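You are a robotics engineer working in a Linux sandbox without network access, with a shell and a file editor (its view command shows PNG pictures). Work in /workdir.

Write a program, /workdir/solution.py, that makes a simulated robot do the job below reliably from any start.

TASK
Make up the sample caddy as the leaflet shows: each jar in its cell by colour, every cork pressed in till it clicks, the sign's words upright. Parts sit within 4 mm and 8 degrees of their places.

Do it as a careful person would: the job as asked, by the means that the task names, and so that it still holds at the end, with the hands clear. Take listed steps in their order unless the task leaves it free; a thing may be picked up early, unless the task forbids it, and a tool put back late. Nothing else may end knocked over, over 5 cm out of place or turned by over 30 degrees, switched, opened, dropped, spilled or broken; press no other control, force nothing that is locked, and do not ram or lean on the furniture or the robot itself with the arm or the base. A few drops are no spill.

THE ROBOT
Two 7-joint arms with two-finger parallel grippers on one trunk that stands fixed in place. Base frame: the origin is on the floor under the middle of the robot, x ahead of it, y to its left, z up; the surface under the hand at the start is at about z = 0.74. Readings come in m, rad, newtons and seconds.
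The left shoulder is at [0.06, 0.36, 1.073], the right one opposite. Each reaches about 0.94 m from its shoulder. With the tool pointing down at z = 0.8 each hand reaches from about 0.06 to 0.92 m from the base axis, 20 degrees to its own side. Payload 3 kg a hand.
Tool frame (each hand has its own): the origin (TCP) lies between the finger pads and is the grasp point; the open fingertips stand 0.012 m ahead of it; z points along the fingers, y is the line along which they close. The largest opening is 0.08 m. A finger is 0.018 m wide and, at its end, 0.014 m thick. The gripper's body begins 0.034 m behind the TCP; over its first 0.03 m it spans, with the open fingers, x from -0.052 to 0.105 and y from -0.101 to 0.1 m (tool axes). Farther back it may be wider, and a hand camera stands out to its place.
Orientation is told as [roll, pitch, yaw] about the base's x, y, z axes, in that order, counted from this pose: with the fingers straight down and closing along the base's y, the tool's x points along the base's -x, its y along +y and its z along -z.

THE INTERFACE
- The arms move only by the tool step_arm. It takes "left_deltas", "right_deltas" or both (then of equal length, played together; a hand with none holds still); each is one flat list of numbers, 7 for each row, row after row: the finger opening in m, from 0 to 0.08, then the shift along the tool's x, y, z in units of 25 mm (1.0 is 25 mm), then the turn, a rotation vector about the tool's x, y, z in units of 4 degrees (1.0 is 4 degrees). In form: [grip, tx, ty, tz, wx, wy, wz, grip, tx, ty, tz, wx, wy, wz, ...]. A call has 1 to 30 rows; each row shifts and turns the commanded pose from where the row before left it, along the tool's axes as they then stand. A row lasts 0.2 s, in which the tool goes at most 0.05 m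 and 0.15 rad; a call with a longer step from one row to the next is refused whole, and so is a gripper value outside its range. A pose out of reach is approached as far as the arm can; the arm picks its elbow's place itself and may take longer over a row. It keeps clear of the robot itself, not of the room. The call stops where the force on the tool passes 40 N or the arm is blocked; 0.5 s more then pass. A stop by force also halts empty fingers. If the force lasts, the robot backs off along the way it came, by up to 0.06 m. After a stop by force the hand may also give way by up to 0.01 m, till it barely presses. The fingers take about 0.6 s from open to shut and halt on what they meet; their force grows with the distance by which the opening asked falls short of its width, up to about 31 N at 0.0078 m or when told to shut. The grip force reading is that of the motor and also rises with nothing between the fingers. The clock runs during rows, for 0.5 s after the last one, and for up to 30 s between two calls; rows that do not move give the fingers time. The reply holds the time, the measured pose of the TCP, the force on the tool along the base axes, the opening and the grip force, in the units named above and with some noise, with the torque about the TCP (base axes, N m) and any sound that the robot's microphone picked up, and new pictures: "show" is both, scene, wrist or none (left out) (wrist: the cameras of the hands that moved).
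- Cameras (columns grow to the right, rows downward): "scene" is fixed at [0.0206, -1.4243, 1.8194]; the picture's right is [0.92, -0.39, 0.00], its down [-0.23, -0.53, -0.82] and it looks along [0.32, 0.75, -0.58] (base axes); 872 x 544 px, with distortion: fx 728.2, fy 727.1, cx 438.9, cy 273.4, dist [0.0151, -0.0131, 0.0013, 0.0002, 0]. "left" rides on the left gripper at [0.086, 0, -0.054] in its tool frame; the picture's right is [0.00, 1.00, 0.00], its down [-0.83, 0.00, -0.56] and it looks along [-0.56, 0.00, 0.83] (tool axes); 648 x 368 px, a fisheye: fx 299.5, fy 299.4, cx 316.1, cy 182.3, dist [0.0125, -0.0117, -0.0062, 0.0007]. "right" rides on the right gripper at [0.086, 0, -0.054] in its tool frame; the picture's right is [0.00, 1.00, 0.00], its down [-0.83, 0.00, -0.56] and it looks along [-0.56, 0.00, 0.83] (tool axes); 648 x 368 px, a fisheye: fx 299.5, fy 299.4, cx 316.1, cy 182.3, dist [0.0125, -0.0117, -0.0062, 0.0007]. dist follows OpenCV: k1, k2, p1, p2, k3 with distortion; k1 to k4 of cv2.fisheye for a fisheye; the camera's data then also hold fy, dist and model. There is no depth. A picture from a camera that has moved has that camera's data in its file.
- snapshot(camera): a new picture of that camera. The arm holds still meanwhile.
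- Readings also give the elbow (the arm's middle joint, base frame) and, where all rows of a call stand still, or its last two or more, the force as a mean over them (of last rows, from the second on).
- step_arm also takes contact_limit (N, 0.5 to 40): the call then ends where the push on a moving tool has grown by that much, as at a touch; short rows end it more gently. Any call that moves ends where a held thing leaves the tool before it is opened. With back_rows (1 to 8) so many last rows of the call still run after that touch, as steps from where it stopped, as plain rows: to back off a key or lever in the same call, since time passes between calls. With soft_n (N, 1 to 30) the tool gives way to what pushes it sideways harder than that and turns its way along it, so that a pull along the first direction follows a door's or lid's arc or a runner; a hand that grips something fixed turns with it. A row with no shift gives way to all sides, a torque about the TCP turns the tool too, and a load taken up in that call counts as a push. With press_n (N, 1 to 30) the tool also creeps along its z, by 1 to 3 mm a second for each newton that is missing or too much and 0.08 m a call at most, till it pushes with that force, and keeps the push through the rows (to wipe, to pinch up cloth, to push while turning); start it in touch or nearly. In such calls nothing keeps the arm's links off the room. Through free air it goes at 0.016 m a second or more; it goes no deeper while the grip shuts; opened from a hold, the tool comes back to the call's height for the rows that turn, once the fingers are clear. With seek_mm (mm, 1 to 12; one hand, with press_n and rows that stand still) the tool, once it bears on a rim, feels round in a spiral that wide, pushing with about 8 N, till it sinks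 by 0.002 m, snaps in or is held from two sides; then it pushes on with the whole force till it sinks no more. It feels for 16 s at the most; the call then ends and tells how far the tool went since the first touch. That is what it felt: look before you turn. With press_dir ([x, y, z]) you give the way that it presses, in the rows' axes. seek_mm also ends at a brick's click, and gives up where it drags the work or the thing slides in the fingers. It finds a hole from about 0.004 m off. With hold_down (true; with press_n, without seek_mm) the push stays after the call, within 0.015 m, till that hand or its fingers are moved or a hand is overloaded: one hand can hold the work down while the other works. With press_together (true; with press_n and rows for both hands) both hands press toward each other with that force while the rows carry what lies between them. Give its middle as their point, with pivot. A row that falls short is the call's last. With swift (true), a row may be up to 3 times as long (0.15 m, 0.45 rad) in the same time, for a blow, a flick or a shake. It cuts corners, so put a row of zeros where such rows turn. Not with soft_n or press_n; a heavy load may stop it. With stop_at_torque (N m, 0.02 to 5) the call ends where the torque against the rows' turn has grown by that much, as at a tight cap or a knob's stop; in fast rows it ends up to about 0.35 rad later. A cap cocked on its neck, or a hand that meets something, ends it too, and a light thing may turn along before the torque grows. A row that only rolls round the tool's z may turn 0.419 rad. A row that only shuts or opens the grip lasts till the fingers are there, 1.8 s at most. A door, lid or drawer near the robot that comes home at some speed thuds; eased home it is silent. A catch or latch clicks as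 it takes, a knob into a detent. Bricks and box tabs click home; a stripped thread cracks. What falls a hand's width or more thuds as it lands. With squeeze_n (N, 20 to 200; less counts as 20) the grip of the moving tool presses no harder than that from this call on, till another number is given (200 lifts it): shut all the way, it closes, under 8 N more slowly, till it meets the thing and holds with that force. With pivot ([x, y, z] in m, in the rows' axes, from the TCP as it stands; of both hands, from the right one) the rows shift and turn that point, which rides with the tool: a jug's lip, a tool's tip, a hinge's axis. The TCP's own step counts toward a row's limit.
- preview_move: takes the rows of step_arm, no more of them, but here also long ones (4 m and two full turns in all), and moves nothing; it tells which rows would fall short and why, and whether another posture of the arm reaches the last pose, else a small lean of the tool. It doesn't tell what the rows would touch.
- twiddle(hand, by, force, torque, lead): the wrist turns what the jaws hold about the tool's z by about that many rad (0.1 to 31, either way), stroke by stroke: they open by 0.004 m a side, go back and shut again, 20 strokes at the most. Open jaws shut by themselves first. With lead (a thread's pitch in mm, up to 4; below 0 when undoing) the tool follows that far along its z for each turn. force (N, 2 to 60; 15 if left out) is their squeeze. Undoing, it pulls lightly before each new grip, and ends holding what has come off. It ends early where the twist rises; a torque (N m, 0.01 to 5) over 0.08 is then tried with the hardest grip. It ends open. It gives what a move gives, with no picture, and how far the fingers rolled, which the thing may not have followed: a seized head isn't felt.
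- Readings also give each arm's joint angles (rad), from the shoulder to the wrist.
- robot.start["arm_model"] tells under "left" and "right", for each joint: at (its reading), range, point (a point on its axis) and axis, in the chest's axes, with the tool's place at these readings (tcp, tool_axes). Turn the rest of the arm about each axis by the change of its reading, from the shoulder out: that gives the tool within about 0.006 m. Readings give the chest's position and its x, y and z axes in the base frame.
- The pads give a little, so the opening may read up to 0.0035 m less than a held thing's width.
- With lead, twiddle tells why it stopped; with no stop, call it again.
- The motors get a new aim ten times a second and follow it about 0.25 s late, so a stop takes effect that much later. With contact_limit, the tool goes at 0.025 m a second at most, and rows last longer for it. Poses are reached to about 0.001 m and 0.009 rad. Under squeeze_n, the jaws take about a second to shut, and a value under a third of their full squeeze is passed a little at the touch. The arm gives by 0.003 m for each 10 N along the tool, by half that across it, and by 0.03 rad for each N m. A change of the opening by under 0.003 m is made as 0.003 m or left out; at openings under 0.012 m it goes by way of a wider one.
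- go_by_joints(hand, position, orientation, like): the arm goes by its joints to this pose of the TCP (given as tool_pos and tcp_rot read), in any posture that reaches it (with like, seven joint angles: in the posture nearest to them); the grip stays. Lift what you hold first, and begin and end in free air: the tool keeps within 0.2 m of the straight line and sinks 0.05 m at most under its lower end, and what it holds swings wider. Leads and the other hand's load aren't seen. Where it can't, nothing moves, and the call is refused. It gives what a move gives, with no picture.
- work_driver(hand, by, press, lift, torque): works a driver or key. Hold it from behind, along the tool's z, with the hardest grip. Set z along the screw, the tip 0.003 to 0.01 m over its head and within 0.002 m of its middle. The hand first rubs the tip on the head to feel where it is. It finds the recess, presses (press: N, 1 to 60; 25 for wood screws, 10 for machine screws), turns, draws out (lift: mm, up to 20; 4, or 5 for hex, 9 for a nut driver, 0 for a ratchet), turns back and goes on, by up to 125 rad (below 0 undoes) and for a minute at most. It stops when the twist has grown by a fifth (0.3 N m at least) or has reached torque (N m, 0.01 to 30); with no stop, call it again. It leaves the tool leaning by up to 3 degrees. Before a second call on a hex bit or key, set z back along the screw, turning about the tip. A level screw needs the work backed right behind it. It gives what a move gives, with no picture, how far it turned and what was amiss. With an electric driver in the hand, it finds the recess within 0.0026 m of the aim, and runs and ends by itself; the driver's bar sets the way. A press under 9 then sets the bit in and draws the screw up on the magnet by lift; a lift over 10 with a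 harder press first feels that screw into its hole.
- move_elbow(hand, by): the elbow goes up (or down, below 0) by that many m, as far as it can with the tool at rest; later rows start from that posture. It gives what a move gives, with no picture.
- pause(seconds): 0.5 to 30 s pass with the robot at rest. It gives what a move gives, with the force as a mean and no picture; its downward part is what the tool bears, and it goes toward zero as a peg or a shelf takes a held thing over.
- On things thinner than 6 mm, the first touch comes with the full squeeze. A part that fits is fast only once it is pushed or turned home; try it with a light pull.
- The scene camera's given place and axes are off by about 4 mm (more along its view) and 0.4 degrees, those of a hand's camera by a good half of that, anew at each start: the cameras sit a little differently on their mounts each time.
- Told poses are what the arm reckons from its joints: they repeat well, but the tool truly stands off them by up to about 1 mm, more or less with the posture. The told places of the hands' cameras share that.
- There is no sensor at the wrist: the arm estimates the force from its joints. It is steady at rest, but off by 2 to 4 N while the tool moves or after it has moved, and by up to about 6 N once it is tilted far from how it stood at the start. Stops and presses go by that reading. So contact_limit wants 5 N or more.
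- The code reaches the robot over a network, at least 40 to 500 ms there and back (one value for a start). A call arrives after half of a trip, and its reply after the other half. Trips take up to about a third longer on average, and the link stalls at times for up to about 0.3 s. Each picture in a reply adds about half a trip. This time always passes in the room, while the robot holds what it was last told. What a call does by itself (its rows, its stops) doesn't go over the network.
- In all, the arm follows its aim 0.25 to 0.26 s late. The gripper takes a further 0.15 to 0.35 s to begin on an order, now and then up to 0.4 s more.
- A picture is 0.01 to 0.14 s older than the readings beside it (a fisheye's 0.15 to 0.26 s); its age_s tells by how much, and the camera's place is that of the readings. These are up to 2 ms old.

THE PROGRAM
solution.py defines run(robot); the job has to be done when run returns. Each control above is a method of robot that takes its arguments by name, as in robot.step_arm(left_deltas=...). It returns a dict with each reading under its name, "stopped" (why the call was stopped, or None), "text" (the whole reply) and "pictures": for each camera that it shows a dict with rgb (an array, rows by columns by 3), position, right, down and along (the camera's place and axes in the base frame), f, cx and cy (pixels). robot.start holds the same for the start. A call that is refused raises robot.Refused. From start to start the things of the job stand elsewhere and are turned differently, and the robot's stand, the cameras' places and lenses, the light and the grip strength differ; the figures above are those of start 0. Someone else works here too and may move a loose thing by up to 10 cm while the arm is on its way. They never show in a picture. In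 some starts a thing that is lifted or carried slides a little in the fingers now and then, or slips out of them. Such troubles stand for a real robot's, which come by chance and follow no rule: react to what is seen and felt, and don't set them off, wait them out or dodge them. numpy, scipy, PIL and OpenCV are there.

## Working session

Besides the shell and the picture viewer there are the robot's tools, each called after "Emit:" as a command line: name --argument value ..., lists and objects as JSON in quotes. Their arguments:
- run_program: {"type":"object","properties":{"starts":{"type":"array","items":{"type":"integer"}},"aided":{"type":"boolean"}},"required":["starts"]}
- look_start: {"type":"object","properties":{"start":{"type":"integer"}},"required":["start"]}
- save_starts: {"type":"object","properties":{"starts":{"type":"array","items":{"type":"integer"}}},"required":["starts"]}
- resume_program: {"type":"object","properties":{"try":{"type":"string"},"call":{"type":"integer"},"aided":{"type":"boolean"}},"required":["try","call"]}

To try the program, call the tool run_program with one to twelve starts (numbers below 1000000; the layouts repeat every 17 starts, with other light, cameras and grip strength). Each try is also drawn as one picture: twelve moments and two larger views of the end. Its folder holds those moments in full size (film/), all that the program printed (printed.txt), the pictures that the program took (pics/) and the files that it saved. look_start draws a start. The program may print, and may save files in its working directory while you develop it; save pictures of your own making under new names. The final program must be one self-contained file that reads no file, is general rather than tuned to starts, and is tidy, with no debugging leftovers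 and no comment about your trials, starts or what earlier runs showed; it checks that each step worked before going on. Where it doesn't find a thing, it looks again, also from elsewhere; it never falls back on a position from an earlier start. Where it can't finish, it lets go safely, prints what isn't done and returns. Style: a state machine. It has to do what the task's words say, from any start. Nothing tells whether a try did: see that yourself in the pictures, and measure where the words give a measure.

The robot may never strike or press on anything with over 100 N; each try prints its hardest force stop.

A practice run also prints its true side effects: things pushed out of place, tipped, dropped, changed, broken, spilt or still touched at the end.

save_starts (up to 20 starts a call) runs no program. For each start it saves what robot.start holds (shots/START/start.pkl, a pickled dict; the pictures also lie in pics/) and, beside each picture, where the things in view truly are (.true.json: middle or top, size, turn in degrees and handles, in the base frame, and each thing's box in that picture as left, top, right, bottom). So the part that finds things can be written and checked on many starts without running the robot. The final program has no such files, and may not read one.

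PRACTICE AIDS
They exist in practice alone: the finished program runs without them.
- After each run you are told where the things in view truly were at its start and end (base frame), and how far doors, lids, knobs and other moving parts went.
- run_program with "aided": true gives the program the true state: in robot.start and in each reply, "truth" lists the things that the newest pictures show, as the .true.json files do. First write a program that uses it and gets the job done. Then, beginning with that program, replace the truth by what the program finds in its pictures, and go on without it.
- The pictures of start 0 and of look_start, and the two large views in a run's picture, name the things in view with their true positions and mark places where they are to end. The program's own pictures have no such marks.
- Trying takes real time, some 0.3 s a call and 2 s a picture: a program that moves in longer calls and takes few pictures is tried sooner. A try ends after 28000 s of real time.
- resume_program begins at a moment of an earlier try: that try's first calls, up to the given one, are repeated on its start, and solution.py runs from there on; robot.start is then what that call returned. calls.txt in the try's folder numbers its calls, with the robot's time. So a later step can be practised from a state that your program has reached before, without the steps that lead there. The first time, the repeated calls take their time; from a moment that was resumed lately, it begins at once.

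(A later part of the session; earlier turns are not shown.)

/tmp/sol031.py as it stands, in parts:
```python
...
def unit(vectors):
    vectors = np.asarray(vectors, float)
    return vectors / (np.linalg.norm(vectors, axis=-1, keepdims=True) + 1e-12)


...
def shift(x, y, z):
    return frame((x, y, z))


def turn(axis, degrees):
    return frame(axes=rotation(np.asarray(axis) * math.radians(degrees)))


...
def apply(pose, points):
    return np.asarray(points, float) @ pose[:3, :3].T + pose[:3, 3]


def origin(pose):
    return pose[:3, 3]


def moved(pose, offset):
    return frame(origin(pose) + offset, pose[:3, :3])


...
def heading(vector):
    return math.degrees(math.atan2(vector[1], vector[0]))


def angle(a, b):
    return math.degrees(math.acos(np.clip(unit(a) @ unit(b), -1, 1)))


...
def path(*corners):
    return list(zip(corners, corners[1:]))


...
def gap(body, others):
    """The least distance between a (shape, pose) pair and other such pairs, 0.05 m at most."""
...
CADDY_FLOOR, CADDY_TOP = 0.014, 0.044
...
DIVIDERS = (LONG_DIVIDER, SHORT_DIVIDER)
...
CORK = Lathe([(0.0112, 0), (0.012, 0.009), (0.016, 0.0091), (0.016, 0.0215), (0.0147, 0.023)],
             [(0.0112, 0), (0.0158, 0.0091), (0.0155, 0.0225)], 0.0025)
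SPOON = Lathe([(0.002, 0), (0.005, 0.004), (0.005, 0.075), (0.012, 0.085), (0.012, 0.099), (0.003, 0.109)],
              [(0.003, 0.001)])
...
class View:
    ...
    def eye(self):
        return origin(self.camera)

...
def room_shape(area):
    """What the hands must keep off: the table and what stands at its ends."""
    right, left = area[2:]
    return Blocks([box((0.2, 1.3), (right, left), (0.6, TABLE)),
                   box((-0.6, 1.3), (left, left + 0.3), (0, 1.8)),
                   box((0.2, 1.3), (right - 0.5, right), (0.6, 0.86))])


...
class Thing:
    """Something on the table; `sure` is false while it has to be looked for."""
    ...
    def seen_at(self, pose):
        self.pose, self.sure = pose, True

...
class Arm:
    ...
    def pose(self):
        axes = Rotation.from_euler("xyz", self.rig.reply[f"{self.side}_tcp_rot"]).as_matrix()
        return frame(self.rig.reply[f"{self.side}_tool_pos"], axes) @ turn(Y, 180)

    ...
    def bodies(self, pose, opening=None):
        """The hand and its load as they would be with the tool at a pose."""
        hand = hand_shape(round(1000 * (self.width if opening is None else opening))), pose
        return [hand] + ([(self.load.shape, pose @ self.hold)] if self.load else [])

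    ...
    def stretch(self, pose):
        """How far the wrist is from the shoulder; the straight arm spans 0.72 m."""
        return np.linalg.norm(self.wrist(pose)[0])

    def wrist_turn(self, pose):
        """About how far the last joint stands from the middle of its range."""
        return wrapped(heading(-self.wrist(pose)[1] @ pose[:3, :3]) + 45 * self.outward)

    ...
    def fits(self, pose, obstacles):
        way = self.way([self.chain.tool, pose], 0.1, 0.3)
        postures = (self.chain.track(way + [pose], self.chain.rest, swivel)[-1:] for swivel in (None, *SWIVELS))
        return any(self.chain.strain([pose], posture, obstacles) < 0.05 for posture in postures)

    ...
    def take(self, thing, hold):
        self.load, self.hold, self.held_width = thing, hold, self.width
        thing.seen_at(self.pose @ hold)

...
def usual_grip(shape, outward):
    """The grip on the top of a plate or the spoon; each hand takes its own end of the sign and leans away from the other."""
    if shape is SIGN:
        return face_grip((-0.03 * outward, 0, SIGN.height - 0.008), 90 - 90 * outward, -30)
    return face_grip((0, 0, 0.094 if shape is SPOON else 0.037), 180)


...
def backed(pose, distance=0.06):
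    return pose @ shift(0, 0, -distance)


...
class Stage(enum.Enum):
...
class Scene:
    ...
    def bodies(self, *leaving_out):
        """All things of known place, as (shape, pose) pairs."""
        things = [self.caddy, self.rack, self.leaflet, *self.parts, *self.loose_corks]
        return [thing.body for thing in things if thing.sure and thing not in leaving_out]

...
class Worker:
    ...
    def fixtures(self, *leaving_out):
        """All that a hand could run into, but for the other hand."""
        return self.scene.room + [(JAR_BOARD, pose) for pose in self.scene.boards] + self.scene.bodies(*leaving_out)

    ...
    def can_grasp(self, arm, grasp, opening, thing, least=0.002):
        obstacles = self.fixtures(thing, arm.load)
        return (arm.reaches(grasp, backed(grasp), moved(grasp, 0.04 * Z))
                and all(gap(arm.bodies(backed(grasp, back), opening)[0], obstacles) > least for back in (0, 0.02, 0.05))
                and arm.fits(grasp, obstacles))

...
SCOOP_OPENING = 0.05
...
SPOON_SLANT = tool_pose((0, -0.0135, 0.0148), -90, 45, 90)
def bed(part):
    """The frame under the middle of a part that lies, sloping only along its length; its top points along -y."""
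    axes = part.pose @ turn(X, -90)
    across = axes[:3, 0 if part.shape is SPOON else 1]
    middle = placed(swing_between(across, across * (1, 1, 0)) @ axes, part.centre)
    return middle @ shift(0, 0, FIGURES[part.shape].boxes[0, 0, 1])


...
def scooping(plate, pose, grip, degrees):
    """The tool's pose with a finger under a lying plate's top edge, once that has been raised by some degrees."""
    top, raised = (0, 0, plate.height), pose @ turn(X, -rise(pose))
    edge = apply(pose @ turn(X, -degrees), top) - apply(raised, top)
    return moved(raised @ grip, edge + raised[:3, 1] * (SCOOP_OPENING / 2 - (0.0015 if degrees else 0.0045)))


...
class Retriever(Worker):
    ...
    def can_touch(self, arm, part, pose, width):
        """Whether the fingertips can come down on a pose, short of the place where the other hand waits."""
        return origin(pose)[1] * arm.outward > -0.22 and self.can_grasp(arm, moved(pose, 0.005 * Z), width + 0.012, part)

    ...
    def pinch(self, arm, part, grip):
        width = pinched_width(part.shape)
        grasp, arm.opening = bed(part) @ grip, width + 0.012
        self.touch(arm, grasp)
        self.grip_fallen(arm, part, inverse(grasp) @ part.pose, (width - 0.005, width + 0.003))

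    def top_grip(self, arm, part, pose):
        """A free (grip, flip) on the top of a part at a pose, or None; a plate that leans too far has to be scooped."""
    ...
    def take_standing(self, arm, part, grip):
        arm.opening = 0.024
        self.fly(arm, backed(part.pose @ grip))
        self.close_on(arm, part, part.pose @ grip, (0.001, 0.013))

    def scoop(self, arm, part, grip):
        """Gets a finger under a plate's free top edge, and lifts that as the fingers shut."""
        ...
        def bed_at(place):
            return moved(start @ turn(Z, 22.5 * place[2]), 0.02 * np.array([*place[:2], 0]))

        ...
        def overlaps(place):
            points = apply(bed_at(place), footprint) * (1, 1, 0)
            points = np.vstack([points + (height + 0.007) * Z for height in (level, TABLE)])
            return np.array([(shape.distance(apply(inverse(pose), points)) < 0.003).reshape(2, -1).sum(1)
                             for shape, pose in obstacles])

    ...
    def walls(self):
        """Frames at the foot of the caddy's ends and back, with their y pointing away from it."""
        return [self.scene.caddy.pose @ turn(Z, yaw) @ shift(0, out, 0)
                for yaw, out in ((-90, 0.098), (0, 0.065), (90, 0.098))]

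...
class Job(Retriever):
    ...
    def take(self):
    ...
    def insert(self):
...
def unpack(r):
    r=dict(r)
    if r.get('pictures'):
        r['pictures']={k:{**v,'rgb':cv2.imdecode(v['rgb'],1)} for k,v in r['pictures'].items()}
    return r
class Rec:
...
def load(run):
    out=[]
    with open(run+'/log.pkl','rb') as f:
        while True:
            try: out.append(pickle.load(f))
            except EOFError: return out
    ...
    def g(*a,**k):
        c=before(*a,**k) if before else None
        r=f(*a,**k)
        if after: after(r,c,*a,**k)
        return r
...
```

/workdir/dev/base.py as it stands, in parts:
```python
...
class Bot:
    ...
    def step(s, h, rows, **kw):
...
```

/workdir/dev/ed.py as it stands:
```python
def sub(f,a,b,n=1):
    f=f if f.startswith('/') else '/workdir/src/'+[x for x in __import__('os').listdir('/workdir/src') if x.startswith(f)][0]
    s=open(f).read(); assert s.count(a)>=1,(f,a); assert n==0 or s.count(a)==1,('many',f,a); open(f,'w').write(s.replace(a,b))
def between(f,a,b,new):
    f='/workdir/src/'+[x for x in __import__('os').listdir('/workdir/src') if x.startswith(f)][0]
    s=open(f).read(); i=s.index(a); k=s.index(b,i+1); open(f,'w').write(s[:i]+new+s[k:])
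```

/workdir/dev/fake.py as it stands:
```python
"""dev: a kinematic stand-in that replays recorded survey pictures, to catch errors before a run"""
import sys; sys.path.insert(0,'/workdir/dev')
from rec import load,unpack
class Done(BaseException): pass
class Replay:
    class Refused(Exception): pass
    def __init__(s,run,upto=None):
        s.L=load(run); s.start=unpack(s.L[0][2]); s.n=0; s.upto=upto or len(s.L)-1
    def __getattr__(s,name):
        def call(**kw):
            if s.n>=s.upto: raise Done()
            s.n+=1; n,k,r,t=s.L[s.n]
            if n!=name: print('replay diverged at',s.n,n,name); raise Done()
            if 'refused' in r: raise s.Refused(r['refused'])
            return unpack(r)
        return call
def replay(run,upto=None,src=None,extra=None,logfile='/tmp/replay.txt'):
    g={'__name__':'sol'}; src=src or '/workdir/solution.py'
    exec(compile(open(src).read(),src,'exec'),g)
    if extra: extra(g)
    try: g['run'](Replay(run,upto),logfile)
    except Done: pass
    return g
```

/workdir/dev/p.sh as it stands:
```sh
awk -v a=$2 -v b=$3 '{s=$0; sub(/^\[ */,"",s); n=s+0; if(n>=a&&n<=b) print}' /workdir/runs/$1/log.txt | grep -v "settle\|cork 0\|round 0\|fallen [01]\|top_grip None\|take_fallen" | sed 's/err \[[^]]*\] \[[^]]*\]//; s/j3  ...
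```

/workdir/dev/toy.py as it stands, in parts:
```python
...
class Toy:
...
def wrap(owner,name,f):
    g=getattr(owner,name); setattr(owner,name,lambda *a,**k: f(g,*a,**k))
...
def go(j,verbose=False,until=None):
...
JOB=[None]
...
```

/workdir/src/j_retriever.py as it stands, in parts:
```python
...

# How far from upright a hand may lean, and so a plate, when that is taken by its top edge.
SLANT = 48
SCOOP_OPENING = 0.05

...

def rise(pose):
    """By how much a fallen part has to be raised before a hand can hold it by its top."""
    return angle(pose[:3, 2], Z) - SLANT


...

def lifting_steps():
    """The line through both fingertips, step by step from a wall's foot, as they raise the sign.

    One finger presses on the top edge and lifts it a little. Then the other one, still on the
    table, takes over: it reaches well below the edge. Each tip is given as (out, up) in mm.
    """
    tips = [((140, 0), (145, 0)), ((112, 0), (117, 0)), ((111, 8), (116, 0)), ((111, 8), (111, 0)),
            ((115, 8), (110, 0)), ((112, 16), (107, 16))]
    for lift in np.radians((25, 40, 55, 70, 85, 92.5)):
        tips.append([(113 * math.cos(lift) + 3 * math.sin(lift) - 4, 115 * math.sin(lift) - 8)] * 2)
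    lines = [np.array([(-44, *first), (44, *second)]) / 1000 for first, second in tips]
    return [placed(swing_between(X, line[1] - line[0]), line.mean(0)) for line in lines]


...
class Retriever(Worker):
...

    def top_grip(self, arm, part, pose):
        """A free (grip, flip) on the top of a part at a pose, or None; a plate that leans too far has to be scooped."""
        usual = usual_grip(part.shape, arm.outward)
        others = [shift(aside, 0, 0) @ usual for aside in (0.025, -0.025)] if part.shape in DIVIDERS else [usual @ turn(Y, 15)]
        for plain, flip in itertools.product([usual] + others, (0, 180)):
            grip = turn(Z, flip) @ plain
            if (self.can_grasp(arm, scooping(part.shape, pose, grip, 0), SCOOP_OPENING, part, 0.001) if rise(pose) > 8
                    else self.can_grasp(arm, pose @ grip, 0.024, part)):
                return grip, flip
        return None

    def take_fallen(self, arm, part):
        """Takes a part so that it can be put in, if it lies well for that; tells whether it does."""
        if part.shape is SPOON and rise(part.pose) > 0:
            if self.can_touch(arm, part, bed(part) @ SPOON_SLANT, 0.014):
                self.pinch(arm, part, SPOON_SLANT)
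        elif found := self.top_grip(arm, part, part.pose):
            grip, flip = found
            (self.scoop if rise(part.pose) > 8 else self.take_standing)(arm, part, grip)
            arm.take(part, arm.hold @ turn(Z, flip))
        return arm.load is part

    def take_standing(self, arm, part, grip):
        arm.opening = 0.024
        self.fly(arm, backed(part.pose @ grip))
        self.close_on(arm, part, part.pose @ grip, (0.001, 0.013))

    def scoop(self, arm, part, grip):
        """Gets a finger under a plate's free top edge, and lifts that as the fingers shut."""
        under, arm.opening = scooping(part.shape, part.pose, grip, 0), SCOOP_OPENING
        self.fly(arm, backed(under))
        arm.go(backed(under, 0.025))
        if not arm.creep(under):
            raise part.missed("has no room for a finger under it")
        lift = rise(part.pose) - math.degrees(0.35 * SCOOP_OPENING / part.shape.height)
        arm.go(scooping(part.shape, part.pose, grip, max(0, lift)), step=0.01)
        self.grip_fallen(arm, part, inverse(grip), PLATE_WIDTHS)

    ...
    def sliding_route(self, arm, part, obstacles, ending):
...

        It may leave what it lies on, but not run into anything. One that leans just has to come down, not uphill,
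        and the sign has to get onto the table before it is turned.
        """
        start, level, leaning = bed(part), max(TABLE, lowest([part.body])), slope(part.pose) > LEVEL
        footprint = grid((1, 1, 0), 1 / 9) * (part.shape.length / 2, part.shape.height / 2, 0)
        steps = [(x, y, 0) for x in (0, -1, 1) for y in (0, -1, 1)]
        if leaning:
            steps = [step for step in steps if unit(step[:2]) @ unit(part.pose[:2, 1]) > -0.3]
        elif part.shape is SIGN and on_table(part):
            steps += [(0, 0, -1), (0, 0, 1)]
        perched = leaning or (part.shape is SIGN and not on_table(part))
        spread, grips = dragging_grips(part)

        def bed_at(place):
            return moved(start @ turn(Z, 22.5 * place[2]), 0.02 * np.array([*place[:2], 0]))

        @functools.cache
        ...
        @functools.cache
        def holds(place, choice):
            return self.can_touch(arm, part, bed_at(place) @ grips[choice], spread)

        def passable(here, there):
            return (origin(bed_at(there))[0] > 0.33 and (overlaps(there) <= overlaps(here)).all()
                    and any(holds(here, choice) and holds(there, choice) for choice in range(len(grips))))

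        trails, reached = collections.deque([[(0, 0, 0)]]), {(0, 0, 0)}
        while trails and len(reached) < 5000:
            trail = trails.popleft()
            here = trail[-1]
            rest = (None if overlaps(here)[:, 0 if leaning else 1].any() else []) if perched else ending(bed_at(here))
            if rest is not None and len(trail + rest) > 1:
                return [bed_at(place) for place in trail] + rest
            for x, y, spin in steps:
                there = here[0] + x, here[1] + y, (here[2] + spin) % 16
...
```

```bash
cd /workdir; cat /tmp/dump30.log; for s in 164 165 166 167 168 169 170 171 172 173; do echo "== $s"; python3 dev/key.py 031_start$s | cut -c1-200 | awk '{k=$0; sub(/^ *[0-9]+ /,"",k); gsub(/[0-9]+:/,"",k); if(k!=p) print; p=k}' | tail -40; done
```

```text
{'second short divider': 11, 'spoon': 7}
160 2 97
{'long divider': 7, 'sign': 12}
153 9 78
{'first short divider': 11, 'spoon': 10}
152 5 125
{'long divider': 3, 'sign': 13}
159 9 72
== 164
 46:FORCED DROP sign 13 !sign has slipped out of the fingers 48:find_fallen
  50 514 -8 771 l74 t180 e7/64
  52 512 -8 767 l64 t-180 e2/64 52:tip_up 52:drag
  59 514 -7 767 l65 t-180 e2/64 59:tip_up 59:drag
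  66 529 -7 742 l90 t-180 e1/90 66:tip_up 66:drag
  75 541 49 758 l89 t85 e19/90 75:tip_up 75:drag
  83 548 52 742 l90 t81 e1/90 !sign offers no grip
  86 548 52 742 l90 t81 e1/90 86:tip_up 86:drag
  94 533 11 741 l90 t4 e1/90 94:tip_up
  104 462 15 797 l5 t-179 e2/4 take_standing
== 165
 47:FORCED DROP sign 11 !sign has slipped out of the fingers 49:find_fallen
  51 497 -10 773 l66 t179 e5/61
  53 495 -10 771 l61 t179 e2/61 53:tip_up 53:drag
  61 523 9 742 l90 t-180 e1/90 61:tip_up 61:drag !sign is not found 72:find_fallen
  74 532 90 762 l90 t89 e21/90
  76 535 90 744 l91 t84 e4/90 76:tip_up 76:drag
  85 581 34 744 l91 t24 e3/90 85:tip_up 85:drag
  92 529 17 744 l91 t2 e3/90 !sign offers no grip
  95 529 17 744 l91 t2 e3/90 95:tip_up
  105 460 18 797 l5 t-179 e1/4 take_standing
== 166
 31:FORCED DROP sign 10 !sign has slipped out of the fingers 33:find_fallen
  35 488 -23 774 l66 t179 e2/66
  37 488 -23 774 l66 t179 e2/66 37:tip_up 37:drag !sign cannot be moved
  43 488 -23 774 l66 t180 e2/66 43:tip_up 43:drag !sign cannot be moved
== 167
 27:FORCED DROP sign 5 !sign has slipped out of the fingers 29:find_fallen
  31 665 -93 774 l114 t180 e2/114
  33 665 -93 774 l114 t180 e2/114 33:tip_up 33:drag
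  40 651 -93 771 l112 t180 e2/111 40:tip_up 40:drag
  47 641 -93 757 l98 t179 e2/96 47:tip_up 47:drag
  54 634 -93 750 l90 t180 e2/90 54:tip_up 54:drag
  61 515 -112 749 l97 t180 e2/96 !sign offers no grip
  64 515 -112 749 l97 t180 e2/96 64:tip_up 64:drag
  71 474 -132 742 l90 t180 e2/90 71:tip_up 71:drag !sign cannot be moved
== 168
 35:FORCED DROP sign 4 !sign has slipped out of the fingers 37:find_fallen
  39 837 -17 800 l117 t-27 e?
  41 856 -19 811 l126 t-38 e? 41:tip_up 41:drag !sign cannot be moved
  44 862 -16 811 l126 t-42 e? 44:tip_up 44:drag !sign cannot be moved
  46 853 -11 811 l126 t-39 e? 46:tip_up 46:drag !sign cannot be moved
== 169
 36:FORCED DROP sign 10 !sign has slipped out of the fingers 38:find_fallen
  40 534 -6 774 l68 t174 e3/64
  42 533 -7 772 l64 t173 e1/64 42:tip_up 42:drag
  50 546 -6 770 l68 t171 e2/67 50:tip_up 50:drag
  57 567 14 766 l74 t172 e3/70 57:tip_up 57:drag
  64 568 13 755 l91 t175 e2/90 64:tip_up 64:drag
  71 588 13 754 l91 t175 e2/90 !sign offers no grip
  74 588 13 754 l91 t175 e2/90 74:tip_up 74:drag
  81 588 17 742 l90 t174 e2/90 81:tip_up 81:drag
  90 591 86 742 l90 t52 e2/90 90:tip_up 90:drag
  99 440 178 742 l90 t88 e1/90 99:tip_up
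  109 442 114 798 l3 t-85 e2/3 take_standing
== 170
 27:FORCED DROP sign 4 !sign has slipped out of the fingers 29:find_fallen
  31 823 -100 786 l138 t2 e?
  33 831 -109 796 l150 t4 e? 33:tip_up 33:drag !sign cannot be moved
  36 833 -111 796 l150 t3 e? 36:tip_up 36:drag !sign cannot be moved
  39 834 -111 796 l150 t2 e? 39:tip_up 39:drag !sign cannot be moved
== 171
 27:FORCED DROP sign 9 !sign has slipped out of the fingers 29:find_fallen
  31 526 -42 763 l98 t-179 e2/98
  33 526 -42 763 l98 t-179 e2/98 33:tip_up 33:drag !sign cannot be moved
== 172
 28:FORCED DROP sign 4 !sign has slipped out of the fingers 30:find_fallen
  32 729 -132 790 l90 t-179 e1/90
  34 729 -132 790 l90 t-179 e1/90 34:tip_up 34:drag
  41 731 -70 759 l95 t-176 e9/90 41:tip_up 41:drag
  49 730 -50 757 l89 t-179 e4/90 49:tip_up 49:drag
  56 731 2 742 l90 t-179 e1/90 56:tip_up 56:drag
  66 539 50 742 l90 t16 e1/90 !sign offers no grip
  69 539 50 742 l90 t16 e1/90 69:tip_up 69:drag
  76 528 66 741 l90 t-0 e2/90 76:tip_up
  86 460 66 797 l5 t180 e0/4 take_standing
== 173
 35:FORCED DROP sign 11 !sign has slipped out of the fingers 37:find_fallen
  39 484 -29 776 l55 t179 e2/55
  41 484 -29 776 l55 t179 e2/55 41:tip_up 41:drag !sign is not found 50:find_fallen
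  52 484 -28 776 l55 t-180 e2/55
  55 484 -29 776 l55 t-180 e2/55 55:tip_up 55:drag !sign is not found 64:find_fallen
  66 484 -28 776 l55 t180 e2/55
  69 484 -28 776 l55 t180 e2/55 69:tip_up 69:drag !sign is not found
```

```bash
cd /workdir; pkill -f dump30; sed 's/029/031/g; s/f29_/f31_/' dev/dump29.py > dev/dump31.py; cd dev; (OMP_NUM_THREADS=1 nohup python3 dump31.py 166:38 170:34 171:34 > /tmp/dump31a.log 2>&1 &); (OMP_NUM_THREADS=1 nohup python3 dump31.py 173:42 168:40 167:72 > /tmp/dump31b.log 2>&1 &) ; cd ..; cat src/g_plan.py; sed -n '/^def find_fallen/,$p' src/e_find.py; grep -n "^def " src/e_find.py; python3 dev/mp.py 031_start166:37 031_start168:38,39 031_start170:31 031_start171:33 031_start173:41
```

```text
# ------------------------------------------------------------------ planning

# The ways to sweep the table: the near and the far x, the height, the yaw and the lean.
SWEEPS = ((0.455, 0.70, 1.0, 0, 12), (0.44, 0.66, 1.03, 0, 25), (0.52, 0.72, 1.0, 35, 12), (0.52, 0.72, 1.0, -35, 12))
STANDING_TILTS = (0, 5, 10, 15, 20, 24)


def face_grip(point, flip, tilt=0):
    """A tool pose in a thing's frame that closes along its y; tilt above 0 lifts the camera."""
    return frame(point) @ turn(Z, flip) @ turn(Y, 180 + tilt)


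def usual_grip(shape, outward):
    """The grip on the top of a plate or the spoon; each hand takes its own end of the sign and leans away from the other."""
    if shape is SIGN:
        return face_grip((-0.03 * outward, 0, SIGN.height - 0.008), 90 - 90 * outward, -30)
    return face_grip((0, 0, 0.094 if shape is SPOON else 0.037), 180)


def spun_like(pose, model):
    """A round thing's pose, turned about its own axis so that it lies as much like the model as it can."""
    return placed(swing_between(model[:3, 2], pose[:3, 2]) @ model, origin(pose))


def backed(pose, distance=0.06):
    return pose @ shift(0, 0, -distance)


def looking_at(point, yaw, distance, steep=27):
    """A tool pose whose camera has the point in its free middle, `steep` degrees off the vertical."""
    pose = tool_pose(point, yaw, steep - 27, yaw)
    return pose @ turn(Y, -27) @ shift(0, 0, -distance) @ turn(Y, 27) @ shift(-0.086, 0, 0.054)


def centred_hold(shape, hold):
    """Where a thing comes to lie once the pads have closed on it from both sides."""
    grip_point = apply(inverse(hold), np.zeros(3))
    if shape not in (JAR, CORK):
        anchor, now = grip_point * (1, 0, 1), hold[:3, 1]
        wanted = Y * np.sign(now[1])
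    elif by_its_ends(inverse(hold)):
        anchor, now = shape.centre, hold[:3, 2]
        wanted = Y * np.sign(now[1])
    else:
        anchor, now = grip_point * Z, hold[:3, 2]
        wanted = now * (1, 0, 1)
    about = frame(apply(hold, anchor))
    hold = about @ swing_between(now, wanted) @ inverse(about) @ hold
    return moved(hold, -Y * apply(hold, anchor)[1])


def round_grips(shape, pose):
    """Tool poses, in its own frame, that take a jar or a cork; the plainest first."""
    lean, top_side = angle(pose[:3, 2], Z), heading(pose[2, :3])
    if lean < 40:
        top = shape.height - 0.0015 * (shape is CORK)
        return [face_grip((0, 0, top - 0.00006 * abs(tilt)), spin, tilt)
                for tilt in (0, 10, -10, 20, -20, 30, 40, 47, 52) for spin in range(0, 360, 10)]
    if lean > 140:
        return [face_grip(shape.centre, spin, 180 + tilt) for tilt in (45, 35, 20) for spin in range(0, 360, 15)]
    waist, backs = ((0, 0, 0.030), (-0.002, 0.002)) if shape is JAR else ((0, 0, 0.016), (0.002, 0.005))
    across = [face_grip(waist, roll, lean - slant) @ turn(Z, flip) for roll in (0, 15, -15, 30, -30)
              for slant in (45, 35, 25, 50, 10, 0, -15, -30, -45) for flip in (0, 180)]
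    by_ends = [face_grip(shape.centre, roll, 90) @ turn(Z, flip)
               for roll in (0, 15, -15, 30, -30, 45, -45) for flip in (90, -90)]
    return [backed(turn(Z, top_side) @ grip, back) for grip in across + by_ends for back in backs]


def by_its_ends(grip):
    return abs(grip[2, 1]) > 0.7


def bent_grip(grip, changes):
    """A grip on a round thing after three turns and two shifts, each from -1 to 1 of what the pads forgive."""
    slack = 20 if by_its_ends(grip) else 9
    return grip @ frame(axes=rotation(np.radians(changes[:3] * (slack, 12, slack)))) @ shift(
        0.004 * changes[3], 0, -0.004 * changes[4])


def setting_pose(shape, hold, tilt):
    """The tool's pose that rests a round load at a tilt on the origin, with the least lean of the hand."""
    axis = (turn(Y, 180) @ hold)[:3, 2]
    tool = turn(unit(np.cross(axis, Z)), angle(axis, Z) - tilt) @ turn(Y, 180)
    return moved(tool, -apply(tool @ hold, shape.centre) * (1, 1, 0) - Z * lowest([(shape, tool @ hold)]))


def can_stand(shape, grip):
    """Whether a grip lets the hand set a round thing down so nearly upright that it falls on its foot."""
    tool = setting_pose(shape, inverse(grip), STANDING_TILTS[-1])
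    return lowest([(hand_shape(50), tool)]) > 0.004


def width_in(shape, grip):
    """The opening that just goes round a thing."""
    return 2 * abs(apply(inverse(grip), shape.skin)[:, 1]).max()


def free_spots(views, area, half_sizes, wanted):
    """Spots of bare table with that much room about them, the nearest to the wanted one first."""
    spots, bare = colour_map(views, "table", TABLE + 0.008, area)
    window = np.ones([2 * round(size / 0.005) + 1 for size in half_sizes], np.uint8)
    solid = cv2.medianBlur((bare > 0.5).astype(np.uint8), 3)
    free = spots[cv2.erode(solid, window, borderValue=0) > 0] * (1, 1, 0) + TABLE * Z
    return free[np.argsort(np.linalg.norm(free[:, :2] - wanted, axis=1))]


def find_fallen(shape, likely, spot, reach, views, others):
    """Looks for a plate or the spoon at some likely poses and within reach of a spot; gives (likeness, pose) pairs."""
    def alike(pose, other):
        return np.linalg.norm(apply(pose, figure.skin) - apply(other, figure.skin), axis=1).max() < 0.008

    figure, found = FIGURES[shape], []
    small, across = [view.shrunk(spot, 0.002) for view in views], grid((0.033, 0.033, 0), 0.003)
    for poses, doubt, offsets in zip(fallen_poses(figure), (0.0, 0.1), (across, np.vstack([across, across + 0.01 * Z]))):
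        rough = [search(figure, [centred(figure, pose, spot + tile)], small, offsets)
                 for tile in grid((reach - 0.033, reach - 0.033, 0), 0.066) for pose in poses]
        rough = [pose for score, pose in rough
                 if score > 0.25 and has_tints(figure, pose, views, ()) and unrest(figure, pose, others) < 0.009]
        kept = [(pose, -0.1) for pose in likely]
        for pose in sorted(rough, key=lambda pose: -likeness(figure, pose, small)):
            if len(kept) < 20 and not any(alike(pose, other) for other, _ in kept):
                kept.append((pose, doubt))
        for pose, against in kept:
            pose = settle(figure, pose, small, 0.012, (-4, -2, 0, 2, 4), others)[1]
            tilted = [turned(figure, turned(figure, pose, pose[:3, 0], roll), pose[:3, 2], pitch)
                      for roll, pitch in itertools.product((0, 10, -10), repeat=2)]
            loose = search(figure, tilted, small, grid((0.006, 0.006, 0.015), 0.003), others)[1]
            loose = fit(figure, fit(figure, loose, small, LOOSE, others=others), views, LOOSE / 2, others=others)
            for pose, extra in ((fit(figure, pose, views, FLAT / 2, others=others), 0.0), (loose, 0.05)):
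                extra += 40 * max(0, unrest(figure, pose, others) - 0.003)
                found += [(likeness(figure, each, views + small, others) - against - extra, each)
                          for each in (pose, turned(figure, pose, pose[:3, 1], 180)) if has_tints(figure, each, views, others)]
        if best(found)[0] > (0.88 if shape in DIVIDERS else 0.6):
            break
    return found


8:def best(findings):
13:def centred(shape, pose, spot):
18:def settle(shape, pose, views, reach, turns=(0,), others=(), freedom=FLAT):
26:def scan(shape, pose, views):
34:def find_caddy(views, area):
51:def find_boards(views, area):
63:def find_table(views):
70:def room_shape(area):
78:def find_leaflet(views, area, behind, others):
90:def resting_poses(shape, tilt, ground=TABLE):
96:def find_round(shape, spot, views, reach, others=(), grounds=(TABLE, BOARD)):
112:def find_jar(colour, views, area, others=()):
125:def colour_share(shape, pose, views, colour):
132:def find_corks(views, area, others=()):
156:def distinct(corks):
165:def fallen_poses(figure):
176:def unrest(figure, pose, others):
184:def has_tints(figure, pose, views, others):
194:def likeness(figure, pose, views, others=()):
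204:def find_fallen(shape, likely, spot, reach, views, others):
```

View /workdir/v/a.png

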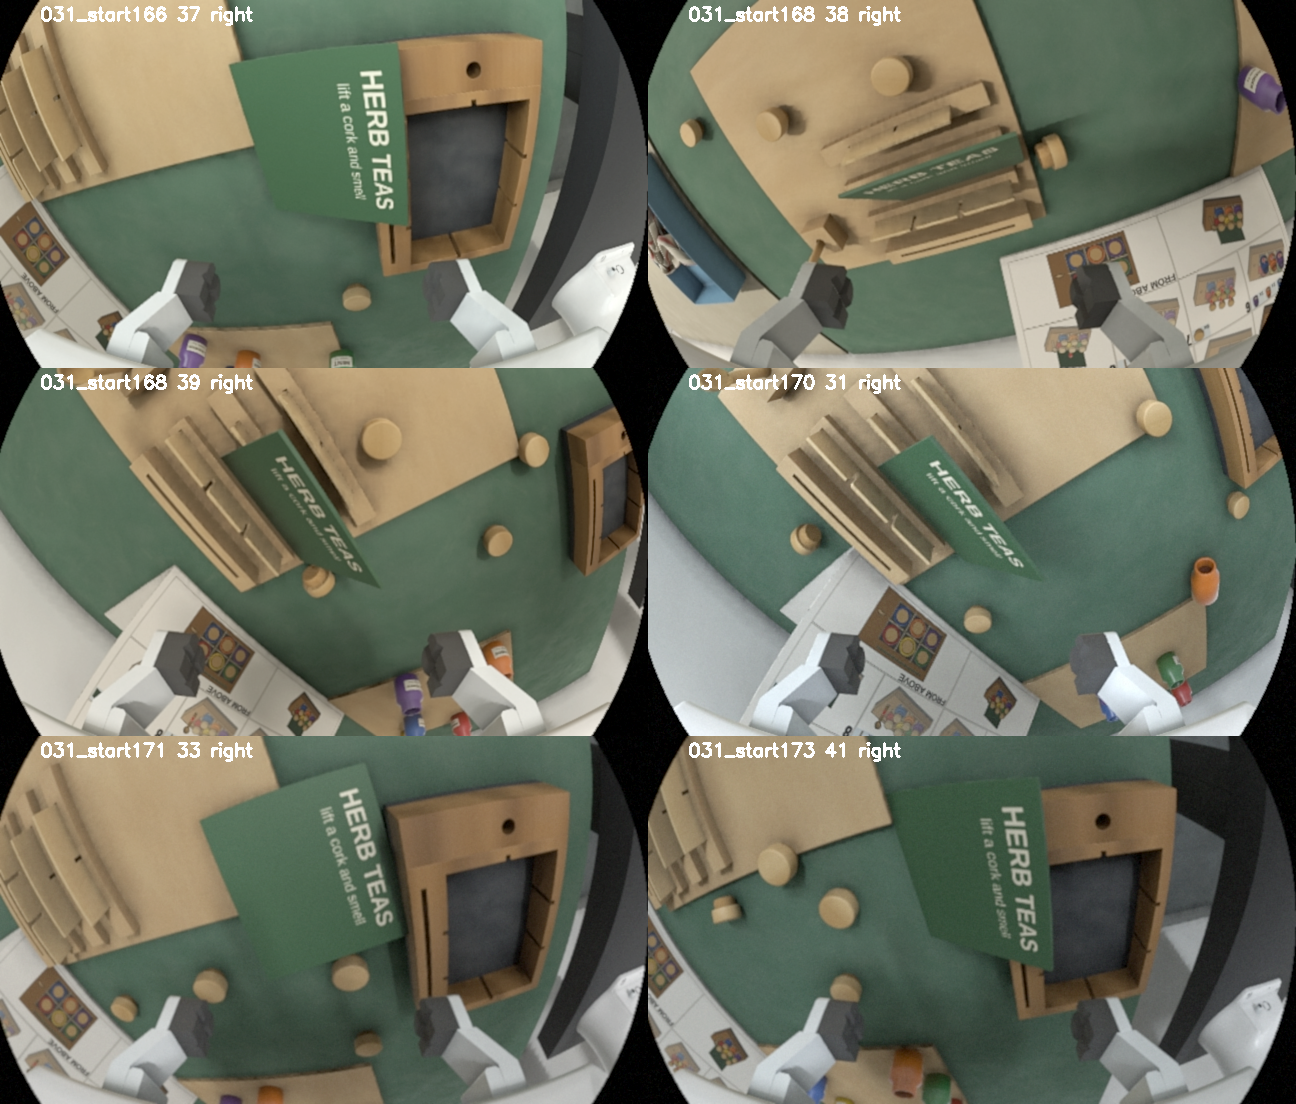

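```bash
cd /workdir; bash dev/p.sh 031_start173 41 49 190; sed -n 165,203p src/e_find.py; cat dev/t81.py; sleep 100; cat /tmp/dump31?.log
```

```text
41   play r 14 L  [483.5 -33.0 899.7]  w 80.0 F [2.3, -0.3, 2.0]   | true [483 -29 774] tilt 55 yaw -91.0
41   see_caddy  | vs truth [0.4 -0.8 0.0] tilt 0 yaw -90.0
41   see_fallen sign centre [484.1 -29.2 776.0] lean 55 x-heading -91 top-heading 179  | vs truth [1.1 -0.2 2.0] tilt 55 yaw -91.0
41 == tip_up sign
41 == drag sign
42   play r 14   [484.9 -28.7 803.0]  w 52.0 F [1.2, -0.4, 1.7]   | true [483 -29 774] tilt 55 yaw -91.0
43   play r 12  {'cl': 7} [485.8 -28.4 791.5]  w 52.0 F [0.8, -1.6, 2.8]   | true [483 -29 774] tilt 55 yaw -91.0
43     TEXT ['stopped in row 12 (right hand): TOUCH']
44   play r 1   [484.8 -28.7 792.0]  w 52.0 F [3.1, -2.3, 3.5]   | true [482 -29 774] tilt 54 yaw -90.0
45   play r 25  {'press_n': 6} [543.8 71.6 770.9]  w 52.0 F [-0.5, 0.2, 1.7]   | true [483 -28 774] tilt 55 yaw -90.0
46   play r 2   [543.9 72.3 820.5]  w 52.0 F [0.8, -1.4, 0.9]   | true [483 -28 774] tilt 55 yaw -90.0
46   < slide None
46 == retrieve sign
47   play r 17   [469.6 -450.2 1019.6]  w 52.0 F [-0.5, 0.1, 2.1]   | true [483 -28 774] tilt 55 yaw -90.0
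48   play l 11 L  [540.9 75.5 877.5]  w 80.0 F [-0.4, -0.4, -0.9]   | true [483 -28 774] tilt 55 yaw -90.0
49   play l 14 L  [537.7 70.9 879.5]  w 80.0 F [-0.5, -1.3, -1.5]   | true [483 -28 774] tilt 55 yaw -90.0
49   see_caddy  | vs truth [0.3 -0.3 0.0] tilt 0 yaw -90.0
49 TROUBLE the sign is not found
49 == recover sign
def fallen_poses(figure):
    """The ways in which a plate or the spoon may lie: first those that are level on something, then those that lean."""
    level = [(turn(X, 90), ground) for ground in LEVELS]
    leaning = [(turn(X, lean), TABLE + 0.003) for lean in range(0, 41, 10)]
    leaning += [(turn(Y, slope) @ turn(Z, spin) @ turn(X, 90), TABLE + 0.003)
                for slope in (10, 20, 30, 40) for spin in range(0, 360, 45)]
    for kinds in (level, leaning):
        poses = [moved(pose, Z * (ground - lowest([(figure, pose)]))) for pose, ground in kinds]
        yield [turn(Z, yaw) @ pose for pose in poses for yaw in range(0, 360, 6)]


def unrest(figure, pose, others):
    """How far a thing floats above all others or lies inside one; upright, it may stand in a slot."""
    foot = lowest([(figure, pose)]) - TABLE
    rim = np.maximum(apply(pose, figure.points), (-np.inf, -np.inf, TABLE + 0.004))
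    sunk = -min(shape.distance(apply(inverse(place), rim)).min() for shape, place in others)
    return max(min(foot, gap((figure, pose), others)), -foot, 2 * sunk * (angle(pose[:3, 2], Z) > 8))


def has_tints(figure, pose, views, others):
    """Whether each of a figure's colours shows in one of the pictures."""
    def share(view, points, colour):
        seen = view.has_colour(points[None], colour)[0, view.shows(points, others)]
        return seen.sum() / (len(seen) + 1)

    return all(any(share(view, apply(pose, points), colour) > least for view in views)
               for points, colour, least in TINTS[figure])


def likeness(figure, pose, views, others=()):
    """How much the pictures look like a figure at a pose: all pieces of its rim, its marks and its plain parts."""
    def busy(points):
        seen = [view.edge_strength(points[None])[0, view.shows(points, others)] for view in views]
        return np.concatenate(seen + [[0.3]]).mean()

    rim = [match(piece, pose, views, others=others)[0] for piece in figure.pieces]
    return (min(rim) + np.mean(rim)) / 2 + 0.5 * (busy(apply(pose, figure.marked)) - busy(apply(pose, figure.plain)))


exec(open('/workdir/dev/f29.py').read())
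k,n=map(int,sys.argv[2].split('/')); last=None; i=0
for c in data29(sys.argv[1]):
    sig=(c['start'],c['name'],c['truth'] and tuple(np.round(c['truth']['centre'],2)),c['reach'])
    if sig==last: continue
    last=sig; i+=1
    if i%n!=k: continue
    s,p=c['scene'],c['part']; t0=time.process_time(); sc=[]
    _b=best
    def best(f): r=_b(list(f)); sc.append(r[0]); return r
    try: s.see_fallen(p,c['V'],c['spot'],c['reach']); o=err(c,p.pose) if c['truth'] else 'FOUND? %s'%np.round(p.centre,3); o+=' pitch %.0f'%(90-angle(p.pose[:3,0],Z))
    except Trouble: o='none %s'%(c['truth'] and (c['truth']['centre'],c['truth']['tilt'],np.round(c['spot'],3)),)
    best=_b
    print(c['key'],c['reach'],'%.2f'%sc[-1],o,'%.0fs'%(time.process_time()-t0),flush=True)
{'sign': 10}
166 2 38
```

```bash
cd /workdir; cat > /tmp/e2.py <<'EOF'
import sys; sys.path.insert(0,'/workdir/dev')
from ed import *
sub('j_','''            steps = [step for step in steps if unit(step[:2]) @ unit(part.pose[:2, 1]) > -0.3]
''','''            steps = [(x, y, 0) for x, y, _ in steps if not x * y and (x, y) @ unit(part.pose[:2, 1]) > -0.5]
''')
sub('j_','''            return (origin(bed_at(there))[0] > 0.33 and (overlaps(there) <= overlaps(here)).all()
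''','''            return (origin(bed_at(there))[0] > 0.33 and (overlaps(there) <= overlaps(here) + underneath).all()
''')
sub('j_','''        trails, reached =''','''        underneath = np.where(overlaps((0, 0, 0)), (0, np.inf), 0)
        trails, reached =''')
EOF
python3 /tmp/e2.py; cat > dev/t90.py <<'EOF'
from toy import *
import re
def _sl(g,j,arm,part,route):
    print('   slide',arm.side,[(*(np.round(origin(b)[:2]*1e3).astype(int).tolist()),round(heading(-b[:3,1]))) for b in route],flush=True); return g(j,arm,part,route)
wrap(Job,'slide',_sl)
def P_of(shape,c,top,tilt,pitch=0): return shift(*c)@turn(Z,top+90)@turn(Y,pitch)@turn(X,tilt)@shift(0,0,-shape.height/2)
def make(run,st,n,c,top,tilt,pitch=0,clear=False):
    d=pickle.load(open('/workdir/data/f%d_%d.pkl'%(run,st),'rb')); C=next(x for x in d['cases'] if x['n']==n)
    class R: start=unpack(d['start'])
    j=Job(R); JOB[0]=j; s=j.scene; j.rig.reply=C['reply']; j.rig.reply['time_s']=0
    for a,p in zip(j.rig.arms,C['aims']): a.aim=p
    s.area=C['area']; s.room=[(room_shape(s.area),np.eye(4))]; s.caddy.seen_at(C['caddy']); s.rack.seen_at(C['rack']); s.boards=C['boards']; j.rack_trail=[origin(C['rack'])]
    if C['leaflet'] is not None: s.leaflet.seen_at(C['leaflet'])
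    for p in s.parts:
        p.pose,p.sure,stg,ir=C['parts'][p.name]; p.stage=Stage[stg]; p.in_rack=p.rack_seat if ir else None
    s.loose_corks=[Thing('cork',CORK,p) for p in C['corks']]; j.unseen=[]; s.overview=d['spots']; j.rig.robot=Toy(j)
    for a,(nm,h) in zip(j.rig.arms,C['loads']):
        if nm: a.take(next(p for p in s.parts if p.name==nm),h); j.rig.robot.shut[a.side]=a.width
    part=next(p for p in s.parts if p.name==C['name'])
    if clear:
        s.loose_corks=[]
        for p in s.parts[:-1]: p.in_rack=None; p.stage=Stage.DONE; p.seen_at(s.caddy.pose@p.seat)
    if c is not None: part.seen_at(P_of(part.shape,c,top,tilt,pitch))
    j.given_up|=set(s.parts)-{part}
    return j,s,part
CASES=[(31,166,37,(.488,-.023,.774),179,66),(31,173,41,(.484,-.029,.776),179,55),(31,171,33,(.526,-.042,.763),-179,98),(31,167,71,(.474,-.132,.7415),180,90),(31,167,71,(.474,-.132,.7415),180,90,0,True),
 (31,168,39,(.742,-.142,.792),180,40),(31,170,31,(.743,-.223,.792),180,40),(30,160,95,None,0,0),(30,153,76,None,0,0),(30,152,123,None,0,0)]
if __name__=='__main__':
  for k,case in enumerate(CASES):
    if sys.argv[1:] and str(k) not in sys.argv[1:]: continue
    j,s,part=make(*case)
    t0=time.process_time(); tr=go(j,False); print(k,case[1],part.name,'OK' if part.stage is Stage.DONE else 'FAIL','%.0fs'%(time.process_time()-t0),' '.join(x for x in tr if x not in ('retrieve','find_fallen','recover','press','check'))[:250],flush=True)
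EOF
cd dev; timeout 200 python3 t90.py 0 7 8 2>&1 | cut -c1-330; cat /tmp/dump31?.log
```

```text
   slide right [(488, -23, 179), (508, -23, 179), (528, -23, 179)]
   slide right [(528, -23, 179), (528, -3, 179), (528, 17, 179), (528, 37, 179), (528, 57, 179)]
   slide left [(528, 57, 179), (548, 77, 179), (548, 77, 156), (548, 77, 134), (548, 77, 111), (548, 77, 89), (548, 77, 66), (548, 77, 44), (548, 77, 21), (548, 77, -1), (528, 57, -1), (518, 37, 0)]
0 166 sign OK 24s tip_up drag tip_up drag tip_up drag tip_up insert
7 160 second short divider FAIL 1s lay_out drag !the second short divider cannot be moved lay_out drag !the second short divider cannot be moved lay_out drag !the second short divider cannot be moved
   slide right [(601, -219, -180), (601, -239, -180)]
   slide right [(601, -239, -180), (601, -259, -180)]
   slide right [(601, -259, -180), (601, -279, -180)]
   slide right [(601, -279, -180), (601, -299, -180)]
   slide right [(601, -299, -180), (601, -319, -180)]
   slide right [(601, -319, -180), (601, -339, -180)]
   slide right [(601, -339, -180), (601, -359, -180)]
   slide right [(601, -359, -180), (601, -379, -180)]
   slide right [(601, -379, -180), (601, -359, -180)]
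   slide right [(601, -359, -180), (601, -379, -180)]
   slide right [(601, -379, -180), (601, -359, -180)]
   slide right [(601, -359, -180), (601, -379, -180)]
8 153 long divider FAIL 16s lay_out drag lay_out drag lay_out drag lay_out drag !the long divider offers no grip lay_out drag lay_out drag lay_out drag lay_out drag !the long divider offers no grip lay_out drag lay_out drag lay_out drag lay_out drag !the long divider offers no 
{'sign': 10}
166 2 38
{'sign': 11}
173 2 42
```

```bash
cd /workdir/dev; cat > t91.py <<'EOF'
from t90 import *
def why(j,arm,grasp,opening,thing):
    obs=j.fixtures(thing,arm.load)
    return 'st %.3f %.3f wt %.0f gap %.4f fits %s'%(arm.stretch(grasp),arm.stretch(backed(grasp)),arm.wrist_turn(grasp),min(gap(arm.bodies(backed(grasp,b),opening)[0],obs) for b in (0,.02,.05)),arm.fits(grasp,obs))
if __name__=='__main__':
    j,s,part=make(*CASES[8]); arm=j.right; print(origin(s.caddy.pose))
    lying = shift(0, part.shape.height / 2, 0.0015) @ turn(X, 90)
    end,back,_=j.walls()
    for wall,along in ((end,0),(end,.03),(end,-.03),(back,.07),(back,.05),(back,0)):
        P=wall @ shift(along, -0.004, CADDY_TOP) @ turn(Z, 180)@lying
        for flip in (0,180):
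            g=turn(Z,flip)@usual_grip(part.shape,-1); print(along,flip,np.round(origin(P),3),why(j,arm,scooping(part.shape,P,g,0),.05,part))
    j,s,part=make(*CASES[7]); arm=j.right; print(origin(s.caddy.pose),np.round(part.pose,2))
    for aside in (0,.025,-.025,.04,-.04):
        for flip in (0,180):
            g=turn(Z,flip)@shift(aside,0,0)@usual_grip(part.shape,-1); print(aside,flip,why(j,arm,part.pose@g,.024,part))
EOF
python3 t91.py; cat /tmp/dump31?.log
```

```text
[ 0.3990678  -0.16646513  0.74      ]
0 0 [ 0.398 -0.24   0.786] st 0.281 0.277 wt 157 gap -0.0158 fits False
0 180 [ 0.398 -0.24   0.786] st 0.281 0.277 wt -23 gap -0.0158 fits True
0.03 0 [ 0.368 -0.24   0.786] st 0.254 0.249 wt 159 gap -0.0015 fits False
0.03 180 [ 0.368 -0.24   0.786] st 0.254 0.249 wt -21 gap -0.0015 fits True
-0.03 0 [ 0.428 -0.241  0.786] st 0.308 0.304 wt 156 gap -0.0165 fits False
-0.03 180 [ 0.428 -0.241  0.786] st 0.308 0.304 wt -24 gap -0.0165 fits True
0.07 0 [ 0.44  -0.237  0.786] st 0.515 0.555 wt -150 gap -0.0031 fits True
0.07 180 [ 0.44  -0.237  0.786] st 0.515 0.555 wt 30 gap -0.0031 fits True
0.05 0 [ 0.44  -0.217  0.786] st 0.519 0.559 wt -152 gap -0.0177 fits True
0.05 180 [ 0.44  -0.217  0.786] st 0.519 0.559 wt 28 gap -0.0177 fits True
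0 0 [ 0.44  -0.167  0.786] st 0.533 0.571 wt -158 gap -0.0176 fits True
0 180 [ 0.44  -0.167  0.786] st 0.533 0.571 wt 22 gap -0.0176 fits True
[0.39867079 0.01735895 0.74      ] [[-0.89  0.44 -0.16  0.5 ]
 [-0.46 -0.83  0.3  -0.08]
 [ 0.    0.34  0.94  0.74]
 [ 0.    0.    0.    1.  ]]
0 0 st 0.456 0.453 wt -62 gap -0.0087 fits True
0 180 st 0.456 0.453 wt 118 gap -0.0087 fits True
0.025 0 st 0.432 0.430 wt -62 gap -0.0149 fits True
0.025 180 st 0.480 0.477 wt 119 gap -0.0090 fits True
-0.025 0 st 0.480 0.477 wt -61 gap -0.0090 fits True
-0.025 180 st 0.432 0.430 wt 118 gap -0.0149 fits True
0.04 0 st 0.418 0.415 wt -63 gap -0.0149 fits True
0.04 180 st 0.494 0.492 wt 120 gap -0.0090 fits True
-0.04 0 st 0.494 0.492 wt -60 gap -0.0090 fits True
-0.04 180 st 0.418 0.415 wt 117 gap -0.0149 fits True
{'sign': 10}
166 2 38
{'sign': 11}
173 2 42
```

```bash
cd /workdir; cat > /tmp/e3.py <<'EOF'
import sys; sys.path.insert(0,'/workdir/dev')
from ed import *
sub('j_','''# How far from upright a hand may lean, and so a plate, when that is taken by its top edge.
SLANT = 48
''','''# How far from upright a hand may lean, and so a plate, when that is taken by its top edge; the best first.
SLANTS = (48, 36, 20, 0)
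''')
between('j_','def rise(pose)','def lifting_steps','''def lean_of(pose):
    return angle(pose[:3, 2], Z)


def scooping(plate, pose, grip, rise, degrees=0):
    """The tool's pose with a finger under the top edge of a plate that has to rise, once it has risen by some degrees."""
    top, raised = (0, 0, plate.height), pose @ turn(X, -rise)
    edge = apply(pose @ turn(X, -degrees), top) - apply(raised, top)
    return moved(raised @ grip, edge + raised[:3, 1] * (SCOOP_OPENING / 2 - (0.0015 if degrees else 0.0045)))


''')
between('j_','    def top_grip','    def take_standing','''    def top_grip(self, arm, part, pose):
        """A free (grip, flip, rise) on the top of a part at a pose, or None.

        A plate that leans farther than the hand can has to be scooped, which makes it rise by some degrees.
        """
        usual = usual_grip(part.shape, arm.outward)
        others = [shift(aside, 0, 0) @ usual for aside in (0.025, -0.025)] if part.shape in DIVIDERS else [usual @ turn(Y, 15)]
        rises = [lean_of(pose) - slant for slant in (SLANTS[:1] if part.shape is SPOON else SLANTS)]
        rises = sorted({rise if rise > 8 else 0 for rise in rises if rise < 58})
        for rise, plain, flip in itertools.product(rises, [usual] + others, (0, 180)):
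            grip = turn(Z, flip) @ plain
            if (self.can_grasp(arm, scooping(part.shape, pose, grip, rise), SCOOP_OPENING, part, 0.001) if rise
                    else self.can_grasp(arm, pose @ grip, 0.024, part)):
                return grip, flip, rise
        return None

    def take_fallen(self, arm, part):
        """Takes a part so that it can be put in, if it lies well for that; tells whether it does."""
        if part.shape is SPOON and lean_of(part.pose) > SLANTS[0]:
            if self.can_touch(arm, part, bed(part) @ SPOON_SLANT, 0.014):
                self.pinch(arm, part, SPOON_SLANT)
        elif found := self.top_grip(arm, part, part.pose):
            grip, flip, rise = found
            if rise:
                self.scoop(arm, part, grip, rise)
            else:
                self.take_standing(arm, part, grip)
            arm.take(part, arm.hold @ turn(Z, flip))
        return arm.load is part

''')
sub('j_','def scoop(self, arm, part, grip):','def scoop(self, arm, part, grip, rise):')
sub('j_','scooping(part.shape, part.pose, grip, 0), SCOOP','scooping(part.shape, part.pose, grip, rise), SCOOP')
sub('j_','lift = rise(part.pose) - math','lift = rise - math')
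sub('j_','scooping(part.shape, part.pose, grip, max(0, lift))','scooping(part.shape, part.pose, grip, rise, max(0, lift))')
EOF
python3 /tmp/e3.py; grep -n "SLANT\b\|rise(" src/*.py dev/hook.py; grep -n "top_grip\|scoop" dev/hook.py; cd dev;  timeout 250 python3 t90.py 1 7 8 2>&1 | cut -c1-330; cat /tmp/dump31?.log
```

```text
src/j_retriever.py:11:SPOON_SLANT = tool_pose((0, -0.0135, 0.0148), -90, 45, 90)
src/j_retriever.py:130:            if self.can_touch(arm, part, bed(part) @ SPOON_SLANT, 0.014):
src/j_retriever.py:131:                self.pinch(arm, part, SPOON_SLANT)
src/k_job.py:384:            beds = (each for each in beds if self.can_touch(arm, part, each @ SPOON_SLANT, 0.03))
55:for _n in ('scoop','carry','slide','take_standing','pinch','take_fallen','top_grip'):
56:    _wrap(Job,_n,lambda r,c,*a,_n=_n,**k: log('  <',_n,r if _n!='top_grip' else r and r[1]))
1 173 sign OK 1s insert
7 160 second short divider OK 1s insert
8 153 long divider OK 2s lay_out insert
{'sign': 10}
166 2 38
{'sign': 4}
170 2 34
{'sign': 11}
173 2 42
```

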